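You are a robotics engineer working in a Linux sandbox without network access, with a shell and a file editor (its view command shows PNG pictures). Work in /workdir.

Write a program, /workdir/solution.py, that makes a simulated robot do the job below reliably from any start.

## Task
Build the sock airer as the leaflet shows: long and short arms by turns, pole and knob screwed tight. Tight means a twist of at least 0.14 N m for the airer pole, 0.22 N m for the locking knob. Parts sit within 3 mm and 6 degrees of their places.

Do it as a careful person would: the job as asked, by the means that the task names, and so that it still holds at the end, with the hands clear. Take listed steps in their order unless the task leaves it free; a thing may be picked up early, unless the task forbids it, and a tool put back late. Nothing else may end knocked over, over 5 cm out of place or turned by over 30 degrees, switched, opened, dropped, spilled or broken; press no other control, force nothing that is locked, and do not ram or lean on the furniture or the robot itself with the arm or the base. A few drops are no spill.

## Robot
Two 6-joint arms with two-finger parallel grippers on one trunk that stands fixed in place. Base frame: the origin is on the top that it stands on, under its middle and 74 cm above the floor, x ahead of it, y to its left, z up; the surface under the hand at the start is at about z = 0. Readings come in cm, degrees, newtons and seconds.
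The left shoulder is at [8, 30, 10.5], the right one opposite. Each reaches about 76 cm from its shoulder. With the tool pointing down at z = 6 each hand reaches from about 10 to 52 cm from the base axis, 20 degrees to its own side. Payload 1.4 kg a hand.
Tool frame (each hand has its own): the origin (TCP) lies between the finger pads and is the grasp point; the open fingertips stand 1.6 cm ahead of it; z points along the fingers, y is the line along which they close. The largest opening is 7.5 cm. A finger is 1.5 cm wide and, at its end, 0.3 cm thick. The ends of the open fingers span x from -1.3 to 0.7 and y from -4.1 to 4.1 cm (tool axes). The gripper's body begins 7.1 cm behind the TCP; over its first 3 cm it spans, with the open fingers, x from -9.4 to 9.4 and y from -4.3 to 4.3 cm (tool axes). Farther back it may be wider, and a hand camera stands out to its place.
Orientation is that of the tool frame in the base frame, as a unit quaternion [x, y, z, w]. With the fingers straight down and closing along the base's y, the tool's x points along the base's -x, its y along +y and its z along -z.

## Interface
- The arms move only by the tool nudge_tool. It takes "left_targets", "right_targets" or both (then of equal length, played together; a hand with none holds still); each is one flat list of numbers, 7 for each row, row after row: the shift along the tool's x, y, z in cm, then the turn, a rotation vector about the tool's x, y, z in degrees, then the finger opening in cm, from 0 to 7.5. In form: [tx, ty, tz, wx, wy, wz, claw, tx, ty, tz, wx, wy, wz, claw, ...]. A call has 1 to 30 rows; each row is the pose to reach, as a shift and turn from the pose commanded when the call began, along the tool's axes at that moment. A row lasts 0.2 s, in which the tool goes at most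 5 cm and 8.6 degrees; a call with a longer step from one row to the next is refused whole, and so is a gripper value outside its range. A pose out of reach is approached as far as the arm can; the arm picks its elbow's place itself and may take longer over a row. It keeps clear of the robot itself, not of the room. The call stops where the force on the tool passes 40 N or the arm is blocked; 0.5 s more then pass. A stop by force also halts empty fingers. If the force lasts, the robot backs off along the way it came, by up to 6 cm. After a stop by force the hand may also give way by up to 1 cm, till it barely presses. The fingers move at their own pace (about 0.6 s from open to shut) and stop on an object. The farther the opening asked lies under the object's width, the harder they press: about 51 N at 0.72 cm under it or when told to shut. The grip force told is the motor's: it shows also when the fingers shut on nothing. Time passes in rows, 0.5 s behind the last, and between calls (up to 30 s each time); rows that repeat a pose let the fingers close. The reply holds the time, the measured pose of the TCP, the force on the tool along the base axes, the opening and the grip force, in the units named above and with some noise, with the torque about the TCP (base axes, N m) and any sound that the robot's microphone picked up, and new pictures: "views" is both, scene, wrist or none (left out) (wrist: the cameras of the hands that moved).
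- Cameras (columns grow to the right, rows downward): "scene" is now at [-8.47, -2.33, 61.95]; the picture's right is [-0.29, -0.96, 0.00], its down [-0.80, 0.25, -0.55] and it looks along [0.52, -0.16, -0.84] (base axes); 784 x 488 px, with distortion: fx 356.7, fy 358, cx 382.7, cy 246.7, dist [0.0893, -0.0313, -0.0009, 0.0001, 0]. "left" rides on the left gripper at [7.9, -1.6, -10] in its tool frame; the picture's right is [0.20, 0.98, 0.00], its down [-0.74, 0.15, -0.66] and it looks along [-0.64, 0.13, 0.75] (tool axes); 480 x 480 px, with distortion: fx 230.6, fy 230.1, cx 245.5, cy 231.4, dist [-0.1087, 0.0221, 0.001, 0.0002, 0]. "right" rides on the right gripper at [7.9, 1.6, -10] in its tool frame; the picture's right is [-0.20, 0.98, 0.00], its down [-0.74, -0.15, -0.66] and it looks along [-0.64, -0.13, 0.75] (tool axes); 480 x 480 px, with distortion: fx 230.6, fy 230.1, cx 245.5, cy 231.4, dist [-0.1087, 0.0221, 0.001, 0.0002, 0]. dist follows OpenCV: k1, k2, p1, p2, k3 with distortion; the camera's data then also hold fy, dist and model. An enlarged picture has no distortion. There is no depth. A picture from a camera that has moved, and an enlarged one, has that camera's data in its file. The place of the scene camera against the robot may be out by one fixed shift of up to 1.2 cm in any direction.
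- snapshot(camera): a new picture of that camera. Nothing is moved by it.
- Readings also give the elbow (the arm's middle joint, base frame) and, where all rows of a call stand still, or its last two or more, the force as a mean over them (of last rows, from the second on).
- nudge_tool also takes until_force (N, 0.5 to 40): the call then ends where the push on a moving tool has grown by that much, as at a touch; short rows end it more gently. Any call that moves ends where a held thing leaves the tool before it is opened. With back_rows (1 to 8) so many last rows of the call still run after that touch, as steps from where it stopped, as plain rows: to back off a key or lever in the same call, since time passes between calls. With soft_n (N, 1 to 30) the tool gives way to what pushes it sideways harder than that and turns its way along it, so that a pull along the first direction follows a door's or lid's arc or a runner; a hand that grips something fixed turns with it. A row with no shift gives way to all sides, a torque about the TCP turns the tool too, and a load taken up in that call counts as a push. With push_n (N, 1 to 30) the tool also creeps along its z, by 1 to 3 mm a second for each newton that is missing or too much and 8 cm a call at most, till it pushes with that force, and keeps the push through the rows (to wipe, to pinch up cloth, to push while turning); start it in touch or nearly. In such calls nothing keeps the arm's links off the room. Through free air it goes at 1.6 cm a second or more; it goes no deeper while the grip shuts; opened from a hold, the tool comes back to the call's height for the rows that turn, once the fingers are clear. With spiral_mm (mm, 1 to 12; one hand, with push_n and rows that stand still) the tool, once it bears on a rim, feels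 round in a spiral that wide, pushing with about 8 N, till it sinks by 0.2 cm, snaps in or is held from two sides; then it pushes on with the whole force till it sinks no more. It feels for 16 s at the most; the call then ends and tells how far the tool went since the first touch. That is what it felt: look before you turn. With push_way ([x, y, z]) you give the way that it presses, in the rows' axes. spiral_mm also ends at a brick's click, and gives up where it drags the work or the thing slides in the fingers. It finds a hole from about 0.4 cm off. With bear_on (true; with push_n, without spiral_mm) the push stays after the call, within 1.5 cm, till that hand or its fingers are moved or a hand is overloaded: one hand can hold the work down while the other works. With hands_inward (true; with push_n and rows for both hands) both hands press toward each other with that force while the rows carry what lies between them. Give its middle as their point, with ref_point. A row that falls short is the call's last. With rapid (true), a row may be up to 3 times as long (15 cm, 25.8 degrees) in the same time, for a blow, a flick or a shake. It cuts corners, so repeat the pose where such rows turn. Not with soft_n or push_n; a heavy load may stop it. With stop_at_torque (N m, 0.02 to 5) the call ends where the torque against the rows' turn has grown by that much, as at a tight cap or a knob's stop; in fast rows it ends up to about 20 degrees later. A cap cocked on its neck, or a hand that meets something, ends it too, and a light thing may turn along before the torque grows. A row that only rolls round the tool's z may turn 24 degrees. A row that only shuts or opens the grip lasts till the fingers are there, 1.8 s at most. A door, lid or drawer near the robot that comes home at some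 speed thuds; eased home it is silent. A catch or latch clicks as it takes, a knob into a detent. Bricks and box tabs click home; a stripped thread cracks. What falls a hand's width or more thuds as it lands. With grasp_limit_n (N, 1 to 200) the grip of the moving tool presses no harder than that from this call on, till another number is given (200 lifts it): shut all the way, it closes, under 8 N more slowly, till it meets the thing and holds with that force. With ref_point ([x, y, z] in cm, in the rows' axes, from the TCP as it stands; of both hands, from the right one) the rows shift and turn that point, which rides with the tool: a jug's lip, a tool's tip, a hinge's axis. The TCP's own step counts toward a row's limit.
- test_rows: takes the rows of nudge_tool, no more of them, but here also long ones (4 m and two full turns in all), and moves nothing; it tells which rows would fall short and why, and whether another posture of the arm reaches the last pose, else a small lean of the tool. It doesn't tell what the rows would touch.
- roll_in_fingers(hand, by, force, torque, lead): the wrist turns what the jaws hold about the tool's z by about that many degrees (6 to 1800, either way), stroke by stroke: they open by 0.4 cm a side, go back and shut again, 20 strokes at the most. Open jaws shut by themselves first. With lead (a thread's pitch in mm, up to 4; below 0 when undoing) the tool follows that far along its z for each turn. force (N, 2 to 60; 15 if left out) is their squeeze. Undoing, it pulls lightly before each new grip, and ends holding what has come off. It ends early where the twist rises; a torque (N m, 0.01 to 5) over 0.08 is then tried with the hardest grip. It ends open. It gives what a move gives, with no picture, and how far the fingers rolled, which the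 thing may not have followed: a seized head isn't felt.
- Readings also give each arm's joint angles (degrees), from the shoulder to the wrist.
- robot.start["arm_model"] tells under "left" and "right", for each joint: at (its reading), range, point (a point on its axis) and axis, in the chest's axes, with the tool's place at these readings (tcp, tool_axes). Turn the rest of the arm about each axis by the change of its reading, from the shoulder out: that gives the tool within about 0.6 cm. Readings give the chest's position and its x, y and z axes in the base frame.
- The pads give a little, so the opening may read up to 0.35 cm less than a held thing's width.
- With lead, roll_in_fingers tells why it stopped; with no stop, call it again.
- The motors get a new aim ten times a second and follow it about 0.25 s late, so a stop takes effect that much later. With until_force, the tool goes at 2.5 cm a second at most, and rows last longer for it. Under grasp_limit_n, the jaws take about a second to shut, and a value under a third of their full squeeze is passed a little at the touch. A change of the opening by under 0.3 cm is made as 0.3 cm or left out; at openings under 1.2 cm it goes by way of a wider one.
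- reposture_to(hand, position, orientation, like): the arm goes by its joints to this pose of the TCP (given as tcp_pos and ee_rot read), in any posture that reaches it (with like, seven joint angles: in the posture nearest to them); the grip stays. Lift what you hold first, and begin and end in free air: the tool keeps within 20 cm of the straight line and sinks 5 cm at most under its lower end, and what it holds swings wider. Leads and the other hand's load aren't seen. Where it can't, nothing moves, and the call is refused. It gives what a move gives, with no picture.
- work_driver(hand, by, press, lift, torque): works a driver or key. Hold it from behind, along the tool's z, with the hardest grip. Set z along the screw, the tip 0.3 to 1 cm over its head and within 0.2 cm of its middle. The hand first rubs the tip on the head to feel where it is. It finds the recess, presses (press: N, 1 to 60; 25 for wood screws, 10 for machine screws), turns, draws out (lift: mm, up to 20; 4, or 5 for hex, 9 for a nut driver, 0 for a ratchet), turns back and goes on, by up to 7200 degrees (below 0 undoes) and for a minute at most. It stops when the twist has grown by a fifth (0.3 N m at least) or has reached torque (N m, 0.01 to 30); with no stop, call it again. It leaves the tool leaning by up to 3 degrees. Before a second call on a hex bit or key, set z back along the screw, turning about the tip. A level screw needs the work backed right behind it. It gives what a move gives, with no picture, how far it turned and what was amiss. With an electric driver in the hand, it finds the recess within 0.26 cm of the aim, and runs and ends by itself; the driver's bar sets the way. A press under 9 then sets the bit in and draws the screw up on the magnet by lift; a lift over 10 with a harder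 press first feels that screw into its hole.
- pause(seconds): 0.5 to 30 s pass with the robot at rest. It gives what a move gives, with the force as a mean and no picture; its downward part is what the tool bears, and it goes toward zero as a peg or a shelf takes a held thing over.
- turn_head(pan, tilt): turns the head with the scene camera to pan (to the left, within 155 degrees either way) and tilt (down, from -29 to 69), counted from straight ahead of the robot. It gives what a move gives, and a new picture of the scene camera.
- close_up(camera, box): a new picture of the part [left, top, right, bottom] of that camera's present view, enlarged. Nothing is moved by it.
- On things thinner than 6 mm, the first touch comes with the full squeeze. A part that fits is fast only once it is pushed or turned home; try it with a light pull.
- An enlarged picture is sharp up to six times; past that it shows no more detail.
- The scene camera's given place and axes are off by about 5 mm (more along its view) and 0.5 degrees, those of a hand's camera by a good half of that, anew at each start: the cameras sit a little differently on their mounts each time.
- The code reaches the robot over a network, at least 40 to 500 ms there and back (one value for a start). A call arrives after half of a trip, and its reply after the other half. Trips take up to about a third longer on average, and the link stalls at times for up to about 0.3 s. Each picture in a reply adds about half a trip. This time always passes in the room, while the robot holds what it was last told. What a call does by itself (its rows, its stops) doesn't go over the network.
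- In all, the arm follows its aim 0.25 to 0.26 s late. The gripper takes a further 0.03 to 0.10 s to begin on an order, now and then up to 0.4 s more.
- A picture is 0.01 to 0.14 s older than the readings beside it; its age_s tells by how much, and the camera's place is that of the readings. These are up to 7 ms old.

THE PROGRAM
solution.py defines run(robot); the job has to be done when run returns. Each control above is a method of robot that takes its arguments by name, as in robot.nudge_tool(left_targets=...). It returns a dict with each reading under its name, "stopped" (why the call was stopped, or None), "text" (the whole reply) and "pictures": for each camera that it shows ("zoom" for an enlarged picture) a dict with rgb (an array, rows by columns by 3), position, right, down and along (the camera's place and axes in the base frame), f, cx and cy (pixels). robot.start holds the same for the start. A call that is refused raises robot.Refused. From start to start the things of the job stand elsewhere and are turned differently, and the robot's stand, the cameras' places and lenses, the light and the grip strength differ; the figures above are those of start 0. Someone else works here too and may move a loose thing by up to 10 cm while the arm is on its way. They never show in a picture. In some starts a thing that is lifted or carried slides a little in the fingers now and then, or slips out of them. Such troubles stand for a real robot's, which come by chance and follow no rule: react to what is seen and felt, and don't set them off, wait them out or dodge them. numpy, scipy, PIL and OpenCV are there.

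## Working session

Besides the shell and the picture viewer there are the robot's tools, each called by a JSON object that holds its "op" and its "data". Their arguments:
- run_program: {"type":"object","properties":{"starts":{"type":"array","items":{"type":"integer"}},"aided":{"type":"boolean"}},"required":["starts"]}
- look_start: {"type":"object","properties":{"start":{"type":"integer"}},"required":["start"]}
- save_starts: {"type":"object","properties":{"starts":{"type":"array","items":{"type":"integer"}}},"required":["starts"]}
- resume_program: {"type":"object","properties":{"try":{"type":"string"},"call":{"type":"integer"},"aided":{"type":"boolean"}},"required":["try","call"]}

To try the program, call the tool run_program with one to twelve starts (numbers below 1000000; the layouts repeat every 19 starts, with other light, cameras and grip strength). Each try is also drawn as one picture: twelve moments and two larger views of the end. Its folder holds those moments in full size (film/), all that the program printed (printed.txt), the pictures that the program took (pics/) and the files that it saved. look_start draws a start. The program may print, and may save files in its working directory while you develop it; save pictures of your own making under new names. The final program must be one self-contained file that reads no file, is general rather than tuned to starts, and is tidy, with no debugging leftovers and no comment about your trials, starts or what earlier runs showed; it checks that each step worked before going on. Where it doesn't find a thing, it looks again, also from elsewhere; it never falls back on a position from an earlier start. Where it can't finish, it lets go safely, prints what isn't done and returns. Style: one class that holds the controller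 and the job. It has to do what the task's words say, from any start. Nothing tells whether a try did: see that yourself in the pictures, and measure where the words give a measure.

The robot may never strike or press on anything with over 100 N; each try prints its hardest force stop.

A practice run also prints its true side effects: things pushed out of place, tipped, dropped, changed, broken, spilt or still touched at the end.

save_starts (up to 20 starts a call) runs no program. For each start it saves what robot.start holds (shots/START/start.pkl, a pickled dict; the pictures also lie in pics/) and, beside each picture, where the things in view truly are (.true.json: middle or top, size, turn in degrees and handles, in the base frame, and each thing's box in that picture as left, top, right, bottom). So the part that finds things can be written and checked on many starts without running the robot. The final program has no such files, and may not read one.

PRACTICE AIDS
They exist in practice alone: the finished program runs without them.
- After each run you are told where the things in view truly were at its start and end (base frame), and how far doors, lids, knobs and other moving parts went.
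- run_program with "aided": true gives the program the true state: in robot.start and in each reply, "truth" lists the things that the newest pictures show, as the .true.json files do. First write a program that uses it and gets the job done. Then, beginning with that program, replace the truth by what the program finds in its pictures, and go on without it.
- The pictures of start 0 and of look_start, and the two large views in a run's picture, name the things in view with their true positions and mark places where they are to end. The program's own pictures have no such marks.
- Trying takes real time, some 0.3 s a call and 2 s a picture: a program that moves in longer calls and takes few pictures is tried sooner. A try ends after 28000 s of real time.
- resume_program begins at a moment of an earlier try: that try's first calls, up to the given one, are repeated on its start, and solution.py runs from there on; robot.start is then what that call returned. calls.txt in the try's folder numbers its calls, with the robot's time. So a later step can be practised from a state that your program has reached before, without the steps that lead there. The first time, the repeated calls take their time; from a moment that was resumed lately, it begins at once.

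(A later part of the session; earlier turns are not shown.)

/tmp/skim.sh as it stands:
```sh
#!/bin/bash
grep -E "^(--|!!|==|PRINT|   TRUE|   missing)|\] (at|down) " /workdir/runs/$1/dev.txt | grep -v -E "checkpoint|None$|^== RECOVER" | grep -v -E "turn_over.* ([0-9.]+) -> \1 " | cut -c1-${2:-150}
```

{"op": "run_program", "data": {"starts": [176,177,178,179,180,181,182,183,184,185,186,187]}}

```text
start 176: the program ran to its end; ended at 1111 s after 596 calls; force stops 0; side effects: none; picture: runs/042_start176/film.png
truly, at the start (base frame, cm): airer hub middle [33.7, -6.6, 1.6], turned -26.0 degrees; long airer arm middle [24.4, 12.6, 3.0], turned 0.0 degrees; long airer arm middle [24.4, 8.2, 3.0], turned 0.0 degrees; long airer arm middle [24.4, 3.8, 3.0], turned 0.0 degrees; long airer arm middle [24.4, -0.6, 3.0], turned 0.0 degrees; short airer arm middle [22.6, -45.4, 3.0], turned 0.0 degrees; short airer arm middle [22.6, -49.8, 3.0], turned 0.0 degrees; short airer arm middle [22.6, -54.2, 3.0], turned 0.0 degrees; short airer arm middle [22.6, -58.6, 3.0], turned 0.0 degrees; hub cover middle [8.7, -10.7, 0.7], turned -91.0 degrees; airer pole middle [42.5, -60.5, 10.4], turned -90.0 degrees; locking knob middle [33.1, -43.2, 1.6], turned 92.0 degrees; leaflet middle [53.4, -18.0, 13.3], turned -92.0 degrees; airer foot middle [28.0, -23.0, 2.3], turned -90.0 degrees
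truly, at the end (base frame, cm): airer hub middle [27.9, -23.0, 18.0], turned -27.0 degrees; long airer arm middle [31.9, -15.6, 18.6], turned 62.0 degrees; long airer arm middle [35.3, -27.0, 18.6], turned -29.0 degrees; long airer arm middle [23.9, -30.4, 18.6], turned -119.0 degrees; long airer arm middle [20.6, -19.0, 18.6], turned 152.0 degrees; short airer arm middle [26.1, -16.6, 18.6], turned 106.0 degrees; short airer arm middle [21.6, -24.9, 18.6], turned -164.0 degrees; short airer arm middle [29.8, -29.4, 18.6], turned -74.0 degrees; short airer arm middle [34.3, -21.1, 18.6], turned 16.0 degrees; hub cover middle [28.0, -23.0, 20.4], turned -155.0 degrees; airer pole middle [28.0, -23.0, 12.8], turned -6.0 degrees; locking knob middle [28.0, -23.0, 22.6], turned 92.0 degrees
The pole took a twist of 0.30 N m.
The knob took a twist of 0.45 N m.
The airer is built.
real 1666 cpu 144

start 177: the program ran to its end; ended at 1212 s after 638 calls; force stops 0; side effects: none; picture: runs/042_start177/film.png
truly, at the start (base frame, cm): airer hub middle [41.7, 25.7, 1.6], turned -17.0 degrees; long airer arm middle [29.4, 17.6, 3.0], turned 0.0 degrees; long airer arm middle [29.4, 13.2, 3.0], turned 0.0 degrees; long airer arm middle [29.4, 8.8, 3.0], turned 0.0 degrees; long airer arm middle [29.4, 4.4, 3.0], turned 0.0 degrees; short airer arm middle [27.6, -40.4, 3.0], turned 0.0 degrees; short airer arm middle [27.6, -44.8, 3.0], turned 0.0 degrees; short airer arm middle [27.6, -49.2, 3.0], turned 0.0 degrees; short airer arm middle [27.6, -53.6, 3.0], turned 0.0 degrees; hub cover middle [18.7, -1.7, 0.7], turned 68.0 degrees; airer pole middle [47.5, -55.5, 10.4], turned -90.0 degrees; locking knob middle [47.5, -44.4, 2.6],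 turned 70.0 degrees; airer foot middle [33.0, -18.0, 2.3], turned -90.0 degrees
truly, at the end (base frame, cm): airer hub middle [33.0, -18.1, 18.0], turned 22.0 degrees; long airer arm middle [36.4, -10.4, 18.6], turned 66.0 degrees; long airer arm middle [40.6, -21.5, 18.6], turned -25.0 degrees; long airer arm middle [29.4, -25.7, 18.6], turned -115.0 degrees; long airer arm middle [25.3, -14.6, 18.6], turned 156.0 degrees; short airer arm middle [30.6, -11.8, 18.6], turned 110.0 degrees; short airer arm middle [26.7, -20.4, 18.6], turned -160.0 degrees; short airer arm middle [35.3, -24.3, 18.6], turned -70.0 degrees; short airer arm middle [39.2, -15.7, 18.6], turned 21.0 degrees; hub cover middle [33.0, -18.0, 20.4], turned 23.0 degrees; airer pole middle [33.0, -18.0, 12.8], turned -9.0 degrees; locking knob middle [33.0, -18.0, 22.6], turned 84.0 degrees
The pole took a twist of 0.27 N m.
The knob took a twist of 0.45 N m.
The airer is built.
real 1841 cpu 153

start 178: the program ran to its end; ended at 943 s after 632 calls; force stops 0; side effects: none; picture: runs/042_start178/film.png
truly, at the start (base frame, cm): airer hub middle [42.4, -3.1, 1.6], turned -71.0 degrees; long airer arm middle [29.4, 17.6, 3.0], turned 0.0 degrees; long airer arm middle [29.4, 13.2, 3.0], turned 0.0 degrees; long airer arm middle [29.4, 8.8, 3.0], turned 0.0 degrees; long airer arm middle [29.4, 4.4, 3.0], turned 0.0 degrees; short airer arm middle [27.6, -40.4, 3.0], turned 0.0 degrees; short airer arm middle [27.6, -44.8, 3.0], turned 0.0 degrees; short airer arm middle [27.6, -49.2, 3.0], turned 0.0 degrees; short airer arm middle [27.6, -53.6, 3.0], turned 0.0 degrees; hub cover middle [47.7, 13.5, 0.7], turned 171.0 degrees; airer pole middle [47.5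, -55.5, 10.4], turned -90.0 degrees; locking knob middle [46.6, -35.0, 1.6], turned 37.0 degrees; airer foot middle [33.0, -18.0, 2.3], turned -90.0 degrees
truly, at the end (base frame, cm): airer hub middle [33.0, -18.0, 18.0], turned 2.0 degrees; long airer arm middle [38.8, -12.0, 18.6], turned 46.0 degrees; long airer arm middle [39.0, -23.9, 18.6], turned -45.0 degrees; long airer arm middle [27.1, -24.0, 18.6], turned -134.0 degrees; long airer arm middle [26.9, -12.2, 18.6], turned 136.0 degrees; short airer arm middle [32.9, -11.4, 18.6], turned 90.0 degrees; short airer arm middle [26.3, -18.1, 18.6], turned -179.0 degrees; short airer arm middle [33.0, -24.6, 18.6], turned -90.0 degrees; short airer arm middle [39.6, -17.9, 18.6], turned 0.0 degrees; hub cover middle [33.0, -18.0, 20.4], turned 158.0 degrees; airer pole middle [33.0, -18.0, 12.8], turned 14.0 degrees; locking knob middle [33.0, -18.0, 22.6], turned 24.0 degrees
The pole took a twist of 0.30 N m.
The knob took a twist of 0.47 N m.
The airer is built.
real 1510 cpu 145

start 179: the program ran to its end; ended at 1063 s after 675 calls; force stops 0; side effects: none; picture: runs/042_start179/film.png
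truly, at the start (base frame, cm): airer hub middle [47.9, -21.8, 1.6], turned -177.0 degrees; long airer arm middle [29.4, 7.6, 3.0], turned 0.0 degrees; long airer arm middle [29.4, 3.2, 3.0], turned 0.0 degrees; long airer arm middle [29.4, -1.2, 3.0], turned 0.0 degrees; long airer arm middle [29.4, -5.6, 3.0], turned 0.0 degrees; short airer arm middle [27.6, -50.4, 3.0], turned 0.0 degrees; short airer arm middle [27.6, -54.8, 3.0], turned 0.0 degrees; short airer arm middle [27.6, -59.2, 3.0], turned 0.0 degrees; short airer arm middle [27.6, -63.6, 3.0], turned 0.0 degrees; hub cover middle [50.0, 2.4, 0.7], turned 124.0 degrees; airer pole middle [47.5, -65.5, 10.4], turned -90.0 degrees; locking knob middle [50.8, -60.4, 2.6], turned -82.0 degrees; airer foot middle [33.0, -28.0, 2.3], turned -90.0 degrees
truly, at the end (base frame, cm): airer hub middle [32.9, -28.0, 18.0], turned -84.0 degrees; long airer arm middle [38.4, -21.7, 18.6], turned 49.0 degrees; long airer arm middle [39.3, -33.5, 18.6], turned -41.0 degrees; long airer arm middle [27.4, -34.4, 18.6], turned -131.0 degrees; long airer arm middle [26.5, -22.6, 18.6], turned 139.0 degrees; short airer arm middle [32.4, -21.4, 18.6], turned 94.0 degrees; short airer arm middle [26.3, -28.5, 18.6], turned -176.0 degrees; short airer arm middle [33.4, -34.7, 18.6], turned -86.0 degrees; short airer arm middle [39.5, -27.5, 18.6], turned 4.0 degrees; hub cover middle [32.9, -28.0, 20.4], turned 77.0 degrees; airer pole middle [32.9, -28.0, 12.8], turned 10.0 degrees; locking knob middle [32.9, -28.0, 22.6], turned -66.0 degrees
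The pole took a twist of 0.34 N m.
Setback: the right arm was stopped in row 7 (right hand): the held thing left the tool; the commanded pose is 
The knob took a twist of 0.43 N m.
The airer is built.
real 1681 cpu 163

start 180: the program ran to its end; ended at 1078 s after 608 calls; force stops 0; side effects: none; picture: runs/042_start180/film.png
truly, at the start (base frame, cm): airer hub middle [20.2, 15.7, 1.6], turned 176.0 degrees; long airer arm middle [29.4, 7.6, 3.0], turned 0.0 degrees; long airer arm middle [29.4, 3.2, 3.0], turned 0.0 degrees; long airer arm middle [29.4, -1.2, 3.0], turned 0.0 degrees; long airer arm middle [29.4, -5.6, 3.0], turned 0.0 degrees; short airer arm middle [27.6, -50.4, 3.0], turned 0.0 degrees; short airer arm middle [27.6, -54.8, 3.0], turned 0.0 degrees; short airer arm middle [27.6, -59.2, 3.0], turned 0.0 degrees; short airer arm middle [27.6, -63.6, 3.0], turned 0.0 degrees; hub cover middle [33.2, -14.5, 0.7], turned 94.0 degrees; airer pole middle [47.5, -65.5, 10.4], turned -90.0 degrees; locking knob middle [38.5, -54.9, 1.6], turned 31.0 degrees; airer foot middle [33.0, -28.0, 2.3], turned -90.0 degrees; leaflet middle [58.7, -14.7, 13.3], turned -87.0 degrees
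truly, at the end (base frame, cm): airer hub middle [32.9, -28.0, 18.0], turned -175.0 degrees; long airer arm middle [38.4, -21.6, 18.6], turned 49.0 degrees; long airer arm middle [39.2, -33.5, 18.6], turned -42.0 degrees; long airer arm middle [27.4, -34.3, 18.6], turned -132.0 degrees; long airer arm middle [26.6, -22.5, 18.6], turned 139.0 degrees; short airer arm middle [32.5, -21.3, 18.6], turned 94.0 degrees; short airer arm middle [26.3, -28.4, 18.6], turned -177.0 degrees; short airer arm middle [33.3, -34.6, 18.6], turned -87.0 degrees; short airer arm middle [39.5, -27.5, 18.6], turned 3.0 degrees; hub cover middle [33.0, -28.0, 20.4], turned 108.0 degrees; airer pole middle [33.0, -28.0, 12.8], turned 8.0 degrees; locking knob middle [33.0, -28.0, 22.6], turned 51.0 degrees
The pole took a twist of 0.27 N m.
The knob took a twist of 0.42 N m.
The airer is built.
real 1618 cpu 136

start 181: the program ran to its end; ended at 1206 s after 588 calls; force stops 0; side effects: none; picture: runs/042_start181/film.png
truly, at the start (base frame, cm): airer hub middle [50.8, 15.0, 1.6], turned -21.0 degrees; long airer arm middle [29.4, 17.6, 3.0], turned 0.0 degrees; long airer arm middle [29.4, 13.2, 3.0], turned 0.0 degrees; long airer arm middle [29.4, 8.8, 3.0], turned 0.0 degrees; long airer arm middle [29.4, 4.4, 3.0], turned 0.0 degrees; short airer arm middle [27.6, -40.4, 3.0], turned 0.0 degrees; short airer arm middle [27.6, -44.8, 3.0], turned 0.0 degrees; short airer arm middle [27.6, -49.2, 3.0], turned 0.0 degrees; short airer arm middle [27.6, -53.6, 3.0], turned 0.0 degrees; hub cover middle [36.9, -1.3, 0.7], turned 10.0 degrees; airer pole middle [47.5, -55.5, 10.4], turned -90.0 degrees; locking knob middle [50.5, -44.1, 2.6], turned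 47.0 degrees; airer foot middle [33.0, -18.0, 2.3], turned -90.0 degrees
truly, at the end (base frame, cm): airer hub middle [32.9, -18.0, 18.0], turned 25.0 degrees; long airer arm middle [36.0, -10.2, 18.6], turned 68.0 degrees; long airer arm middle [40.7, -21.1, 18.6], turned -22.0 degrees; long airer arm middle [29.7, -25.7, 18.6], turned -112.0 degrees; long airer arm middle [25.1, -14.8, 18.6], turned 158.0 degrees; short airer arm middle [30.3, -11.9, 18.6], turned 113.0 degrees; short airer arm middle [26.8, -20.6, 18.6], turned -157.0 degrees; short airer arm middle [35.5, -24.1, 18.6], turned -68.0 degrees; short airer arm middle [39.0, -15.4, 18.6], turned 23.0 degrees; hub cover middle [32.9, -17.9, 20.4], turned 42.0 degrees; airer pole middle [32.9, -18.0, 12.8], turned 14.0 degrees; locking knob middle [32.9, -18.0, 22.6], turned 55.0 degrees
The pole took a twist of 0.27 N m.
The knob took a twist of 0.42 N m.
The airer is built.
real 1751 cpu 139

start 182: the program ran to its end; ended at 1065 s after 639 calls; force stops 0; side effects: none; picture: runs/042_start182/film.png
truly, at the start (base frame, cm): airer hub middle [54.6, 17.5, 1.6], turned -70.0 degrees; long airer arm middle [29.4, 17.6, 3.0], turned 0.0 degrees; long airer arm middle [29.4, 13.2, 3.0], turned 0.0 degrees; long airer arm middle [29.4, 8.8, 3.0], turned 0.0 degrees; long airer arm middle [29.4, 4.4, 3.0], turned 0.0 degrees; short airer arm middle [27.6, -40.4, 3.0], turned 0.0 degrees; short airer arm middle [27.6, -44.8, 3.0], turned 0.0 degrees; short airer arm middle [27.6, -49.2, 3.0], turned 0.0 degrees; short airer arm middle [27.6, -53.6, 3.0], turned 0.0 degrees; hub cover middle [43.3, 1.8, 0.7], turned 48.0 degrees; airer pole middle [47.5, -55.5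, 10.4], turned -90.0 degrees; locking knob middle [45.4, -42.3, 2.6], turned 139.0 degrees; airer foot middle [33.0, -18.0, 2.3], turned -90.0 degrees
truly, at the end (base frame, cm): airer hub middle [32.6, -18.1, 18.0], turned -23.0 degrees; long airer arm middle [36.0, -10.4, 18.6], turned 66.0 degrees; long airer arm middle [40.3, -21.5, 18.6], turned -24.0 degrees; long airer arm middle [29.2, -25.7, 18.6], turned -114.0 degrees; long airer arm middle [25.0, -14.7, 18.6], turned 156.0 degrees; short airer arm middle [30.2, -11.9, 18.6], turned 111.0 degrees; short airer arm middle [26.4, -20.5, 18.6], turned -159.0 degrees; short airer arm middle [35.0, -24.3, 18.6], turned -70.0 degrees; short airer arm middle [38.8, -15.7, 18.6], turned 21.0 degrees; hub cover middle [32.7, -18.1, 20.4], turned 65.0 degrees; airer pole middle [32.7, -18.1, 12.8], turned 4.0 degrees; locking knob middle [32.7, -18.1, 22.6], turned 161.0 degrees
The pole took a twist of 0.29 N m.
The knob took a twist of 0.43 N m.
The airer is built.
real 1623 cpu 144

start 183: the program ran to its end; ended at 1065 s after 719 calls; force stops 0; side effects: none; picture: runs/042_start183/film.png
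truly, at the start (base frame, cm): airer hub middle [45.9, 9.9, 1.6], turned 0.0 degrees; long airer arm middle [24.4, 12.6, 3.0], turned 0.0 degrees; long airer arm middle [24.4, 8.2, 3.0], turned 0.0 degrees; long airer arm middle [24.4, 3.8, 3.0], turned 0.0 degrees; long airer arm middle [24.4, -0.6, 3.0], turned 0.0 degrees; short airer arm middle [22.6, -45.4, 3.0], turned 0.0 degrees; short airer arm middle [22.6, -49.8, 3.0], turned 0.0 degrees; short airer arm middle [22.6, -54.2, 3.0], turned 0.0 degrees; short airer arm middle [22.6, -58.6, 3.0], turned 0.0 degrees; hub cover middle [32.1, 18.4, 0.7], turned 169.0 degrees; airer pole middle [42.5, -60.5, 10.4], turned -90.0 degrees; locking knob middle [33.6, -39.7, 1.6], turned -121.0 degrees; leaflet middle [53.6, -20.2, 13.3], turned -98.0 degrees; airer foot middle [28.0, -23.0, 2.3], turned -90.0 degrees
truly, at the end (base frame, cm): airer hub middle [27.9, -23.1, 18.0], turned 64.0 degrees; long airer arm middle [31.8, -15.7, 18.6], turned 62.0 degrees; long airer arm middle [35.3, -27.0, 18.6], turned -28.0 degrees; long airer arm middle [24.0, -30.5, 18.6], turned -118.0 degrees; long airer arm middle [20.5, -19.2, 18.6], turned 152.0 degrees; short airer arm middle [26.0, -16.7, 18.6], turned 107.0 degrees; short airer arm middle [21.6, -25.0, 18.6], turned -164.0 degrees; short airer arm middle [29.9, -29.4, 18.6], turned -73.0 degrees; short airer arm middle [34.3, -21.1, 18.6], turned 17.0 degrees; hub cover middle [27.9, -23.1, 20.4], turned 119.0 degrees; airer pole middle [27.9, -23.0, 12.8], turned -7.0 degrees; locking knob middle [27.9, -23.0, 22.6], turned -174.0 degrees
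The pole took a twist of 0.28 N m.
Setback: the right arm was stopped in row 6 (right hand): the held thing left the tool; the commanded pose is 
Setback: the short 3 and its place don't look as they should.
The knob took a twist of 0.46 N m.
The airer is built.
real 1770 cpu 185

start 184: the program ran to its end; ended at 1105 s after 668 calls; force stops 0; side effects: none; picture: runs/042_start184/film.png
truly, at the start (base frame, cm): airer hub middle [23.0, 27.2, 1.6], turned 173.0 degrees; long airer arm middle [29.4, 17.6, 3.0], turned 0.0 degrees; long airer arm middle [29.4, 13.2, 3.0], turned 0.0 degrees; long airer arm middle [29.4, 8.8, 3.0], turned 0.0 degrees; long airer arm middle [29.4, 4.4, 3.0], turned 0.0 degrees; short airer arm middle [27.6, -40.4, 3.0], turned 0.0 degrees; short airer arm middle [27.6, -44.8, 3.0], turned 0.0 degrees; short airer arm middle [27.6, -49.2, 3.0], turned 0.0 degrees; short airer arm middle [27.6, -53.6, 3.0], turned 0.0 degrees; hub cover middle [41.8, -3.2, 0.7], turned -14.0 degrees; airer pole middle [47.5, -55.5, 10.4], turned -90.0 degrees; locking knob middle [34.0, -43.5, 1.5], turned 55.0 degrees; airer foot middle [33.0, -18.0, 2.3], turned -90.0 degrees
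truly, at the end (base frame, cm): airer hub middle [32.9, -18.0, 18.0], turned -155.0 degrees; long airer arm middle [36.0, -10.2, 18.6], turned 68.0 degrees; long airer arm middle [40.7, -21.1, 18.6], turned -22.0 degrees; long airer arm middle [29.8, -25.8, 18.6], turned -112.0 degrees; long airer arm middle [25.1, -15.0, 18.6], turned 158.0 degrees; short airer arm middle [30.2, -11.9, 18.6], turned 113.0 degrees; short airer arm middle [26.8, -20.7, 18.6], turned -157.0 degrees; short airer arm middle [35.5, -24.1, 18.6], turned -67.0 degrees; short airer arm middle [39.0, -15.4, 18.6], turned 23.0 degrees; hub cover middle [32.9, -18.0, 20.4], turned -28.0 degrees; airer pole middle [32.9, -18.0, 12.8], turned 11.0 degrees; locking knob middle [32.9, -18.0, 22.6], turned 37.0 degrees
The pole took a twist of 0.27 N m.
The knob took a twist of 0.45 N m.
The airer is built.
real 1728 cpu 165

start 185: the program ran to its end; ended at 963 s after 627 calls; force stops 0; side effects: none; picture: runs/042_start185/film.png
truly, at the start (base frame, cm): airer hub middle [42.4, 6.5, 1.6], turned -67.0 degrees; long airer arm middle [29.4, 17.6, 3.0], turned 0.0 degrees; long airer arm middle [29.4, 13.2, 3.0], turned 0.0 degrees; long airer arm middle [29.4, 8.8, 3.0], turned 0.0 degrees; long airer arm middle [29.4, 4.4, 3.0], turned 0.0 degrees; short airer arm middle [27.6, -40.4, 3.0], turned 0.0 degrees; short airer arm middle [27.6, -44.8, 3.0], turned 0.0 degrees; short airer arm middle [27.6, -49.2, 3.0], turned 0.0 degrees; short airer arm middle [27.6, -53.6, 3.0], turned 0.0 degrees; hub cover middle [35.0, 27.2, 0.7], turned -168.0 degrees; airer pole middle [47.5, -55.5, 10.4], turned -90.0 degrees; locking knob middle [39.0, -34.8, 1.6],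 turned -172.0 degrees; airer foot middle [33.0, -18.0, 2.3], turned -90.0 degrees
truly, at the end (base frame, cm): airer hub middle [32.5, -18.0, 18.0], turned 25.0 degrees; long airer arm middle [35.6, -10.2, 18.6], turned 68.0 degrees; long airer arm middle [40.3, -21.1, 18.6], turned -22.0 degrees; long airer arm middle [29.4, -25.8, 18.6], turned -112.0 degrees; long airer arm middle [24.7, -14.9, 18.6], turned 158.0 degrees; short airer arm middle [29.9, -11.9, 18.6], turned 113.0 degrees; short airer arm middle [26.4, -20.6, 18.6], turned -157.0 degrees; short airer arm middle [35.2, -24.1, 18.6], turned -67.0 degrees; short airer arm middle [38.6, -15.3, 18.6], turned 23.0 degrees; hub cover middle [32.6, -17.9, 20.4], turned 29.0 degrees; airer pole middle [32.6, -18.0, 12.8], turned 8.0 degrees; locking knob middle [32.6, -18.0, 22.6], turned 147.0 degrees
The pole took a twist of 0.35 N m.
The knob took a twist of 0.39 N m.
The airer is built.
real 1588 cpu 143

start 186: the program ran to its end; ended at 1097 s after 605 calls; force stops 0; side effects: none; picture: runs/042_start186/film.png
truly, at the start (base frame, cm): airer hub middle [32.6, 19.8, 1.6], turned -153.0 degrees; long airer arm middle [24.4, 12.6, 3.0], turned 0.0 degrees; long airer arm middle [24.4, 8.2, 3.0], turned 0.0 degrees; long airer arm middle [24.4, 3.8, 3.0], turned 0.0 degrees; long airer arm middle [24.4, -0.6, 3.0], turned 0.0 degrees; short airer arm middle [22.6, -45.4, 3.0], turned 0.0 degrees; short airer arm middle [22.6, -49.8, 3.0], turned 0.0 degrees; short airer arm middle [22.6, -54.2, 3.0], turned 0.0 degrees; short airer arm middle [22.6, -58.6, 3.0], turned 0.0 degrees; hub cover middle [33.5, -9.0, 0.7], turned -15.0 degrees; airer pole middle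 [42.5, -60.5, 10.4], turned -90.0 degrees; locking knob middle [35.4, -39.0, 1.6], turned 8.0 degrees; airer foot middle [28.0, -23.0, 2.3], turned -90.0 degrees; leaflet middle [58.2, -17.0, 13.3], turned -88.0 degrees
truly, at the end (base frame, cm): airer hub middle [27.6, -22.9, 18.0], turned -120.0 degrees; long airer arm middle [31.9, -15.8, 18.6], turned 58.0 degrees; long airer arm middle [34.7, -27.3, 18.6], turned -32.0 degrees; long airer arm middle [23.2, -30.1, 18.6], turned -122.0 degrees; long airer arm middle [20.4, -18.6, 18.6], turned 149.0 degrees; short airer arm middle [26.0, -16.5, 18.6], turned 103.0 degrees; short airer arm middle [21.1, -24.5, 18.6], turned -166.0 degrees; short airer arm middle [29.1, -29.4, 18.6], turned -77.0 degrees; short airer arm middle [34.0, -21.4, 18.6], turned 13.0 degrees; hub cover middle [27.6, -22.9, 20.4], turned 5.0 degrees; airer pole middle [27.6, -22.9, 12.8], turned 19.0 degrees; locking knob middle [27.6, -22.9, 22.6], turned -89.0 degrees
The pole took a twist of 0.27 N m.
The knob took a twist of 0.44 N m.
The airer is built.
real 1693 cpu 144

start 187: the program ran to its end; ended at 1301 s after 702 calls; force stops 0; side effects: none; picture: runs/042_start187/film.png
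truly, at the start (base frame, cm): airer hub middle [42.6, 14.6, 1.6], turned 119.0 degrees; long airer arm middle [29.4, 7.6, 3.0], turned 0.0 degrees; long airer arm middle [29.4, 3.2, 3.0], turned 0.0 degrees; long airer arm middle [29.4, -1.2, 3.0], turned 0.0 degrees; long airer arm middle [29.4, -5.6, 3.0], turned 0.0 degrees; short airer arm middle [27.6, -50.4, 3.0], turned 0.0 degrees; short airer arm middle [27.6, -54.8, 3.0], turned 0.0 degrees; short airer arm middle [27.6, -59.2, 3.0], turned 0.0 degrees; short airer arm middle [27.6, -63.6, 3.0], turned 0.0 degrees; hub cover middle [42.6, -13.9, 0.7], turned 1.0 degrees; airer pole middle [47.5, -65.5, 10.4], turned -90.0 degrees; locking knob middle [38.8, -40.6, 1.6], turned 152.0 degrees; airer foot middle [33.0, -28.0, 2.3], turned -90.0 degrees; leaflet middle [63.3, -29.0, 13.3], turned -91.0 degrees
truly, at the end (base frame, cm): airer hub middle [32.9, -28.0, 18.0], turned -175.0 degrees; long airer arm middle [38.4, -21.7, 18.6], turned 48.0 degrees; long airer arm middle [39.1, -33.5, 18.6], turned -42.0 degrees; long airer arm middle [27.3, -34.2, 18.6], turned -132.0 degrees; long airer arm middle [26.6, -22.4, 18.6], turned 138.0 degrees; short airer arm middle [32.5, -21.3, 18.6], turned 93.0 degrees; short airer arm middle [26.2, -28.4, 18.6], turned -176.0 degrees; short airer arm middle [33.3, -34.6, 18.6], turned -87.0 degrees; short airer arm middle [39.5, -27.6, 18.6], turned 3.0 degrees; hub cover middle [32.9, -28.0, 20.4], turned 44.0 degrees; airer pole middle [32.9, -28.0, 12.8], turned -7.0 degrees; locking knob middle [32.9, -28.0, 22.6], turned 139.0 degrees
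The pole took a twist of 0.30 N m.
Setback: the knob can't be got into the right hold.
The knob took a twist of 0.42 N m.
The airer is built.
real 1925 cpu 195
```

```bash
cd /workdir/dev; cmp airer.py airer_042.py && cp final.py fallback_042.py && cp final.py ../solution.py; ls ../runs | tail -3; /tmp/skim.sh 042_start187 140 | sed -n '/cover is fitted/,$p'; echo; /tmp/skim.sh 042_start183 140 | sed -n '/Setback/,$p' | head -24
```

```text
042_start185
042_start186
042_start187
PRINT The cover is fitted.
-- pick knob right from None mid [ 39.9 -40.1   1.6] lean 0 low 0.1 x [ 0.96  0.29 -0.  ] hold [-0.4 -0.2  3. ] tilt 30  
[451] at knob right dev [ 0.03  0.06 -0.06] [-0.  -0.   0.1] sd 0.06 F[0.2, -0.4, 3.1] Tz 0.0 o5.06 g0.1 
-- stand right knob False
-- put_away right knob
[456] down knob at [ 41.77 -42.57   1.1 ] sd 0.23 F[1.1, -0.2, 1.6] Tz 0.01 o3.3 g40.9 
-- turn_over knob scene 0.79 -> 0.95 mid [ 38.3 -42.5   2.4] lean 94 low 0.7 x [ 0.29 -0.19 -0.94]
-- identify knob scene: mid [ 38.3 -42.5   2.4] lean 94 low 0.7 x [ 0.29 -0.19 -0.94]
-- pick knob right from None mid [ 38.3 -42.5   2.4] lean 94 low 0.7 x [ 0.29 -0.19 -0.94] hold [-0.9  0.2  2.4] tilt 80  
-- turn_over knob right 0.73 -> 0.80 mid [ 38.9 -42.8   1.9] lean 94 low 0.2 x [ 0.26 -0.15 -0.95]
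[470] at knob right dev [-0.03 -0.02  0.01] [0.3 0.1 0.2] sd 0.06 F[1.3, -1.8, 1.7] Tz 0.03 o5.08 g0.0 
-- stand right knob False
-- put_away right knob
[477] down knob at [ 39.91 -44.47   1.13] sd 0.23 F[1.4, -1.3, 1.3] Tz 0.01 o3.28 g41.3 
-- turn_over knob scene 0.70 -> 0.77 mid [ 41.2 -42.7   2. ] lean 94 low 0.2 x [-0.15  0.09 -0.98]
-- identify knob scene: mid [ 41.2 -42.7   2. ] lean 94 low 0.2 x [-0.15  0.09 -0.98]
-- pick knob right from None mid [ 41.2 -42.7   2. ] lean 94 low 0.2 x [-0.15  0.09 -0.98] hold [-0.7  0.   1.7] tilt 130  
[490] at knob right dev [-0.11  0.08  0.07] [-0.3 -0.2  0. ] sd 0.06 F[0.2, -1.2, 3.5] Tz 0.01 o5.06 g0.2 
-- stand right knob False
-- pick knob left from right mid [36.8 11.  14.4] lean 61 low 12.7 x [-0.03  0.5  -0.87] hold [0.  0.3 3.1] tilt 20  
[506] at knob left dev [-0.13  0.03  0.07] [ 0.  -0.3  0.1] sd 0.24 F[-2.3, 0.3, 1.2] Tz 0.01 o5.0 g0.5 
[517] down knob at [41.06 -5.94  0.02] sd 0.26 F[-0.7, 0.0, 1.7] Tz 0.03 o3.25 g40.1 
-- stand left knob True
-- pick knob right from None mid [41.  -6.   1.6] lean 0 low 0.0 x [ 0.72  0.69 -0.  ] hold [-0.5  0.3  3. ] tilt 36 proper 
[529] at knob right dev [-0.02 -0.04  0.04] [-0.2 -0.1 -0.2] sd 0.06 F[1.5, 2.1, 1.4] Tz -0.06 o5.96 g0.1 
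PRINT Setback: the knob can't be got into the right hold.
   missing [] done 11
PRINT The knob took a twist of 0.42 N m.
PRINT The knob is fitted.
PRINT The airer is built.

PRINT Setback: the right arm was stopped in row 6 (right hand): the held thing left the tool; the commanded pose is now the measured one.
-- identify hub scene: mid [44.8  9.4  1.6] lean 0 low -0.0 x [ 1.    0.01 -0.  ]
   missing [] done 1
-- pick hub right from None mid [44.8  9.4  1.6] lean 0 low -0.0 x [ 1.    0.01 -0.  ] hold [-0.3 -0.3  2.3] tilt 35 proper 
[148] at hub right dev [ 0.   -0.04  0.01] [-0.1  0.4  0.2] sd 0.12 F[-6.7, -6.9, -0.1] Tz 0.06 o7.48 g0.0 
PRINT The hub is fitted.
-- pick long 4 right from None mid [23.9 -0.6  3.1] lean 1 low 1.2 x [1. 0. 0.] hold [ 4.5  0.  -0.1] tilt 30 proper 
[183] at long 4 right dev [-0.07  0.06 -0.01] [ 0.  -0.1 -0. ] sd 0.10 F[-0.4, -0.2, 2.2] Tz -0.04 o2.57 g0.0 
PRINT The long 4 is fitted.
-- pick long 1 right from None mid [23.9  3.8  3. ] lean 0 low 1.1 x [1. 0. 0.] hold [ 4.5  0.  -0.1] tilt 30 proper 
[214] at long 1 right dev [ 0.11 -0.05  0.01] [-0.   0.3 -0.3] sd 0.09 F[1.0, 2.5, 1.4] Tz 0.04 o2.62 g0.0 
PRINT The long 1 is fitted.
-- pick long 2 right from None mid [23.9  8.2  3. ] lean 0 low 1.1 x [1. 0. 0.] hold [ 4.5  0.  -0.1] tilt 30 proper 
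[242] at long 2 right dev [-0.13 -0.05 -0.06] [-0.   0.1  0.1] sd 0.09 F[0.4, 0.2, 2.7] Tz -0.06 o2.62 g0.0 
PRINT The long 2 is fitted.
-- pick long 3 right from None mid [23.9 12.6  3. ] lean 0 low 1.1 x [ 1. -0.  0.] hold [ 4.5  0.  -0.1] tilt 35 proper 
[271] at long 3 right dev [ 0.01 -0.1  -0.01] [-0.1 -0.2 -0.1] sd 0.08 F[-0.2, 0.5, 1.8] Tz -0.03 o2.62 g0.2 
PRINT The long 3 is fitted.
-- pick short 1 right from None mid [ 22.2 -45.4   3. ] lean 0 low 1.1 x [ 1. -0. -0.] hold [ 4.5  0.  -0.1] tilt 30 proper 
[304] at short 1 right dev [0.05 0.02 0.05] [ 0.  -0.   0.1] sd 0.08 F[2.0, -1.8, 1.6] Tz -0.04 o2.62 g0.0 
PRINT The short 1 is fitted.
-- pick short 2 right from None mid [ 22.2 -49.8   3. ] lean 0 low 1.1 x [ 1.  0. -0.] hold [ 4.5  0.  -0.1] tilt 30 proper 
[338] at short 2 right dev [ 0.09 -0.03 -0.02] [-0.  -0.3 -0.6] sd 0.07 F[-1.7, -1.0, 2.9] Tz 0.01 o2.62 g0.1 
PRINT The short 2 is fitted.
```

```bash
cd /workdir; ls; ls dev; cmp solution.py dev/fallback_042.py && echo same; wc -l dev/p*.py
```

```text
dev
mont.py
ov
pics
runs
shots
solution.py
start0
__pycache__
airer.py
airer_027.py
airer_035.py
airer_042.py
bak
build.sh
c2.py
calib.py
calib2.py
dbg.py
ex.py
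fallback_024.py
fallback_042.py
final.py
fing.py
fing2.py
geo.py
kerr.pkl
kerr.py
kin.py
kreg.py
make_final.py
p1_geometry.py
p1_v1.py
p2_core.py
p2_v1.py
p3_find.py
p3_job.py
p3_v1.py
p4_take.py
p5_fit.py
par.pkl
reach.py
rec.py
s007.py
s010.py
sol_dev.py
sol_drops.py
same
   603 dev/p1_geometry.py
   474 dev/p1_v1.py
   462 dev/p2_core.py
   384 dev/p2_v1.py
   264 dev/p3_find.py
   458 dev/p3_job.py
   458 dev/p3_v1.py
   294 dev/p4_take.py
   376 dev/p5_fit.py
  3773 total
```

```bash
cd /workdir; cat dev/p4_take.py
```

```text
    # ------------------------------------------------------------ taking and setting down

    def away(self, hand, goal, back=0.0, up=0.0):
        """goal drawn back along the fingers and raised, leaning outward where the arm is short of reach."""
        plane = upright(goal[:3, 3], self.bearing(hand, goal[:3, 3]))
        places = []
        for rate in (0, 0.7, 1.4, 2.1):
            place = shift(z=up) @ plane @ turn("y", -rate * (back + up)) @ inv(plane) @ goal @ shift(z=-back)
            places.append((self.inverse(hand, place)[1], place))
            if places[-1][0] > 8:
                break
        return max(places, key=lambda p: p[0])[1]

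    def ease(self, hand, goal, gaps, opening, margin=0.0):
        """How freely the hand can come to goal and leave it; below 0 it can't."""
        worst = 1.5
        for back, up in ((0, 0), (8, 0), (3.5, 0), (1.7, 0), (0, 1.5), (4, 1.5)):
            angles, room = self.inverse(hand, self.away(hand, goal, back, up) if back + up else goal)
            things, bench = gaps(angles, opening)[:, :-6] - margin
            if any(norm(angles - barred) < 12 for barred in self.arms[hand].barred):
                return -1
            worst = min(worst, (room - 3) / 10, things[:20].min() + 0.1, things[20:].min() - 0.2,
                        bench[20:].min() - 0.5)
            if worst < -0.3:
                break
        return worst

    def clears(self, hand, name, hold, place):
        """Whether the gripper stays above whatever the part lies on at this place."""
        spheres = placed(place @ hold.pose, self.gripper(hand, hold.gape))
        bottoms = spheres[:, 2] - spheres[:, 3]
        return bottoms[20:].min() > 0.5 and bottoms.min() > lowest(self.parts[name].shape, place) + 0.05

    def apart(self, left, right):
        """The gap between the grippers as they come to, and leave, these two holds on one part."""
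        sweeps = [np.vstack([placed(hold.pose @ shift(z=-back), self.gripper(hand, opening)) for back, opening
                             in ((0, hold.width), (0, hold.gape), (2, hold.gape), (5, hold.gape))])
                  for hand, hold in zip(HANDS, (left, right))]
        return clearance(*sweeps).min()

    def detour(self, hand, name, hold):
        """What it takes, short of a handover, to get from this hold to a proper one in the right hand."""
        if hand == "right" and hold.proper:
            return 0
        lie = tumbles(kind_of(name))[0]
        return RETAKE if max((lie @ hold.pose)[2, [0, 2]]) < 0.25 and self.clears(hand, name, hold, lie) else NO_PLAN

    def choose(self, name, place, proper=False, askew=False):
        """The best hand and hold to take a part from this place, and their ease, if there are any."""
        options, feasible = [], []
        for hand in ["right"] if proper else HANDS:
            gaps, bearing = self.gauge(hand, [name], parked=True), self.bearing(hand, place[:3, 3])
            for hold in self.holds[kind_of(name)]:
                tool = place @ hold.pose
                aside = abs(wrap(tool_yaw(tool) - bearing))
                handy = tool[2, 2] < -0.5 and aside < 120
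                if handy and hold.proper >= proper and self.clears(hand, name, hold, place):
                    options += [(self.detour(hand, name, hold), way.cost + aside / 150, hand, way, gaps)
                                for way in (slanted(hold, place) if askew else [hold])]
        for detour, cost, hand, hold, gaps in sorted(options, key=lambda option: option[:2]):
            if all(detour + cost - 1.5 < sum(other[:2]) for other in feasible):
                ease = self.ease(hand, place @ hold.approach, gaps, hold.gape)
                if ease >= (0.1 if proper else -0.25):
                    feasible.append((detour, cost - ease + 20 * max(0.2 - ease, 0), hand, hold, ease))
        best, least = None, np.inf
        for detour, cost, hand, hold, ease in sorted(feasible, key=lambda option: sum(option[:2]))[:40]:
            exchange = detour == NO_PLAN and self.exchange(hand, name, hold, least - cost)
            cost += exchange.cost if exchange else detour
            if cost < least:
                best, least = SimpleNamespace(hand=hand, hold=hold, ease=ease - askew), cost
        return best if best or proper or askew else self.choose(name, place, askew=True)

    def pads(self, hand, name):
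        """The frame between the pads, on the part that they hold."""
        return self.relation(hand, name)[0] @ shift(z=self.arms[hand].hold.depth)

    def relocate(self, hand, name):
        """Looks for a part that the hand's camera doesn't show where it was seen before."""
        print(f"The {name} isn't where it was seen.")
        self.refute(name)
        self.take_stock(hand)
        self.take_stock("scene")

    def close_on(self, hand, name, goal):
        """Trims the hand's pose, without pressing on what the part lies on, and shuts the fingers."""
        arm = self.arms[hand]
        for _ in range(2):
            miss = to_step(inv(goal) @ self.where(hand))
            touching = self.parts[name].parent is None and self.now[hand + "_contact_force"][2] > 6.5
            if touching and norm(miss[:3]) > 0.06:
                arm.barred.append(arm.angles)
                raise Setback(f"something holds the {hand} hand off the {name}")
            if touching:
                goal[2, 3] = self.where(hand)[2, 3] + 0.15
            if touching or norm(miss[3:]) > 0.17:
                self.move(hand, goal)
        self.note_state("at", name, hand)
        if abs(self.set_grip(hand, 0, 40) - arm.hold.width) > 0.4:
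            for hold in self.holds[kind_of(name)]:
                hold.cost += norm((hold.pose - arm.hold.pose)[:3, 2:]) < 0.3
            raise Setback(f"the {hand} hand missed the {name}")
        self.note_state("shut", name, hand)

    def pick(self, hand, name, hold):
        """Takes a part from where it lies, or from the other hand."""
        giver = self.parts[name].parent
        if giver is None:
            self.park(OTHER[hand])
        self.arms[hand].hold = hold
        goal = self.where(name) @ hold.approach
        self.travel(hand, self.away(hand, goal, 8), hold.gape)
        for back in (3, 0):
            if not self.recognise(name, hand, [np.zeros(6), sigmas(2, 4, 1.0, 0.5)]):
                if giver:
                    raise Setback(f"the {name} isn't in the {giver} hand as it was")
                return self.relocate(hand, name)
            planned, goal = goal, self.where(name) @ hold.approach
            turned = norm(to_step(inv(planned) @ goal)[:3]) > 0.5
            if turned or back and self.ease(hand, goal, self.gauge(hand, [name, giver]), hold.gape) < -0.3:
                print(f"The {name} has to be taken another way.")
                return
            self.move(hand, self.away(hand, goal, back), speed=1.2)
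        self.close_on(hand, name, goal)
        seen = self.relation(hand, name)[0]
        held = turn("z", 0 if name in ARMS else wrap(tool_yaw(seen) - tool_yaw(hold.pose))) @ hold.pose
        slid = to_step(inv(held) @ seen) * [0, 1, 0, 1, 0, 1]
        self.put(name, hand, inv(held @ from_step(slid)), sigmas(0.3, 0.3, 0.02, 0.02))
        self.seats.pop(name, None)
        self.refuted.clear()
        self.loosen(name, [0, 0.03, 0, 0.1, 0, 0.1], self.pads(hand, name))
        if giver:
            self.withdraw(giver)
        else:
            here, up = self.where(hand), HANDLING[kind_of(name)].clear if self.where(name)[2, 3] > 15 else 1.5
            self.move(hand, self.away(hand, here, up=up), self.away(hand, here, 4, up), speed=1.0)
        self.check_hold(hand, name)

    def grips(self, hand):
        return self.now[hand + "_grip_force"] > 8 and self.now[hand + "_opening"] > 0.5

    def sees_hold(self, hand, name):
        """Looks how a part lies in the fingers. Tells whether it could be made out."""
        slides = np.outer([0.1, 0.6, 1.5], [0.02, 0.35, 0.02, 1, 0.1, 1])
        return self.spot(name, hand, slides, need=0.5)

    def check_hold(self, hand, name):
        if not self.grips(hand):
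            raise Setback(f"the {name} slipped out of the {hand} hand")
        if not self.sees_hold(hand, name):
            raise Setback(f"the {name} isn't in the {hand} hand as it was")
        self.note_state("held", name, hand)

    def ready(self, name):
        """Whether the part lies in the right hand as it has to for fitting."""
        hold = self.arms["right"].hold
        if self.parts[name].parent != "right" or not hold.proper:
            return False
        pads, meant = self.pads("right", name), hold.pose @ shift(z=hold.depth)
        return abs(lean(pads) - lean(meant)) < 9 and norm((pads - meant)[:3, 3]) < 1.3

    def grasp(self, hand):
        """The hand's hold as it has turned out."""
        hold = copy(self.arms[hand].hold)
        hold.pose, hold.proper = self.relation(hand, self.held(hand))[0], False
        return hold

    def withdraw(self, hand, distance=6):
        self.set_grip(hand, self.arms[hand].hold.gape)
        self.move(hand, self.away(hand, self.where(hand), distance), speed=1.5)

    def free_places(self, hand, name, lie):
        """Poses on free bench, the nearest first, at which the hand can leave its part in this attitude."""
        shape, gape = self.parts[name].shape, self.arms[hand].hold.gape
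        lie, grasp = laid(shape, lie), self.relation(hand, name)[0]
        gaps = self.gauge(hand, [name], parked=True)
        things = cKDTree(np.vstack([apply(self.where(n), p.shape.cloud)[:, :2]
                                    for n, p in self.parts.items() if n != name]))
        spots = np.stack(np.meshgrid(np.arange(16, 56, 2.5), np.arange(-66, 30, 2.5)), -1).reshape(-1, 2)
        costs = (norm(spots - self.where(name)[:2, 3], axis=1) - 3 * np.minimum(things.query(spots)[0], 9)
                 + 3 * np.maximum(abs(norm(spots - self.arms["right"].points[0, :2], axis=1) - 33) - 9, 0))
        for k, aside in product(np.argsort(costs), (0, -30, 30, -60, 60, -85, 85, -105, 105)):
            place = upright((*spots[k], 0), self.bearing(hand, spots[k]) + aside - tool_yaw(lie @ grasp)) @ lie
            room = things.query(apply(place, shape.sketch)[:, :2])[0].min()
            if room > 2.5 and self.ease(hand, place @ grasp, gaps, gape) > 0.3:
                yield place

    def carry(self, hand, name, place):
        """Brings the held part near a place on the bench."""
        self.park(OTHER[hand])
        self.travel(hand, self.away(hand, place @ self.relation(hand, name)[0], 4, 1.5))

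    def lower(self, hand, name, place, height, **options):
        goal = place @ self.relation(hand, name)[0]
        self.move(hand, self.away(hand, goal, up=1.5), shift(z=height) @ goal, speed=0.6, **options)
        self.note_state("down", name, None)

    def stand(self, hand, name):
        """Stands the held part where the right hand can take it properly. Tells whether there was such a place."""
        able = self.detour(hand, name, self.arms[hand].hold) <= RETAKE
        for place in islice(self.free_places(hand, name, tumbles(kind_of(name))[0]), 400 * able):
            if self.choose(name, place, proper=True):
                self.carry(hand, name, place)
                self.check_hold(hand, name)
                self.recognise(name, "scene", [np.zeros(6)])
                if lean(inv(place) @ self.where(name)) > 60:
                    self.arms[hand].hold = self.grasp(hand)
                    raise Setback(f"the {name} lies the wrong way up in the {hand} hand")
                self.lower(hand, name, place, -0.15)
                self.put(name, None, place, sigmas(0.05, 3, 0.7, 0.02))
                self.withdraw(hand)
                if not self.spot(name, hand, [np.zeros(6)], need=0.5):
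                    raise Setback(f"the {name} doesn't stand as it was set down")
                return True
        return False

    def put_away(self, hand):
        """Lays the held part on free bench from just above it, with the fingers pointing down."""
        name = self.held(hand)
        lie = tool_pose((0, 0, 0), 0, 20) @ self.relation(name, hand)[0]
        place = next(self.free_places(hand, name, lie), None)
        if place is None:
            raise Setback(f"there is no room to lay the {name} down")
        self.carry(hand, name, place)
        with suppress(Setback):
            self.lower(hand, name, place, 0.2, until_force=14)
        self.forget(name)
        self.withdraw(hand)

    def set_down(self, hand):
        if not self.stand(hand, self.held(hand)):
            self.put_away(hand)

    def meeting(self, name, holds):
        """A low pose in free air at which both hands can have these holds on the part, if there is one."""
        places, merit = self.stances @ inv(holds["left"].pose), 1.5
        for hand, back in product(("right", "left"), (0, 8)):
            room = self.inverse(hand, places @ (holds[hand].pose @ shift(z=-back)))[1]
            merit = np.minimum(merit, (room - 8) / 10)
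            places, merit = places[merit > 0], merit[merit > 0]
        gaps = {hand: self.gauge(hand, [name, *HANDS]) for hand in HANDS if len(places)}
        for place in places[np.argsort(places[:, 2, 3] / 15 - merit)][::len(places) // 150 + 1]:
            if lowest(self.parts[name].shape, place) > 6 and all(
                    self.ease(hand, place @ hold.pose, gaps[hand], hold.gape, 1.5) > 0 for hand, hold in holds.items()):
                bodies = [[self.body(hand, self.inverse(hand, place @ hold.pose @ shift(z=-back))[0], hold.gape, [name])
                           for back in (0, 8)] for hand, hold in holds.items()]
                if all(clearance(a[-LINKS:], b).min() > 3.3 for a, b in (*product(*bodies), *product(*bodies[::-1]))):
                    return place
        return None

    def exchange(self, giver, name, mine, budget=NO_PLAN):
        """The best way to pass a part on from this hold, if there is one that costs less than budget."""
        taker, options = OTHER[giver], []
        for hold in self.holds[kind_of(name)] if budget > HANDOVER + RETAKE * (taker == "left") else ():
            cost, holds = HANDOVER + self.detour(taker, name, hold), {giver: mine, taker: hold}
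            gap = self.apart(holds["left"], holds["right"]) if cost < min(budget, NO_PLAN) else 0
            if gap > 0.3:
                options.append((cost + hold.cost - min(gap, 1.2), cost, holds))
        for _, cost, holds in sorted(options, key=lambda option: option[0])[:25]:
            place = self.meeting(name, holds)
            if place is not None:
                return SimpleNamespace(cost=cost, hold=holds[taker], place=place)
        return None

    def hand_over(self, giver, name):
        """Passes the part to the other hand, for a better hold. Tells whether there was a way to."""
        mine = self.grasp(giver)
        exchange = self.exchange(giver, name, mine)
        if exchange:
            self.park(OTHER[giver])
            self.travel(giver, exchange.place @ mine.pose)
            self.check_hold(giver, name)
            self.pick(OTHER[giver], name, exchange.hold)
        return bool(exchange)

    def fetch(self, name):
        """Gets the part into the right hand, held as it has to be for fitting."""
        for _ in range(8):
            if name not in self.parts:
                self.find(name, ORDER)
            hand = self.parts[name].parent
            if self.ready(name):
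                return self.park("left")
            if hand is None:
                choice = self.choose(name, self.where(name))
                if self.make_room(name, choice.ease if choice else -np.inf):
                    continue
                if not choice:
                    self.refute(name)
                    raise Setback(f"neither hand can take the {name}")
                self.pick(choice.hand, name, choice.hold)
            elif not (self.stand(hand, name) or self.hand_over(hand, name)):
                self.put_away(hand)
        raise Setback(f"the {name} can't be got into the right hold")
```

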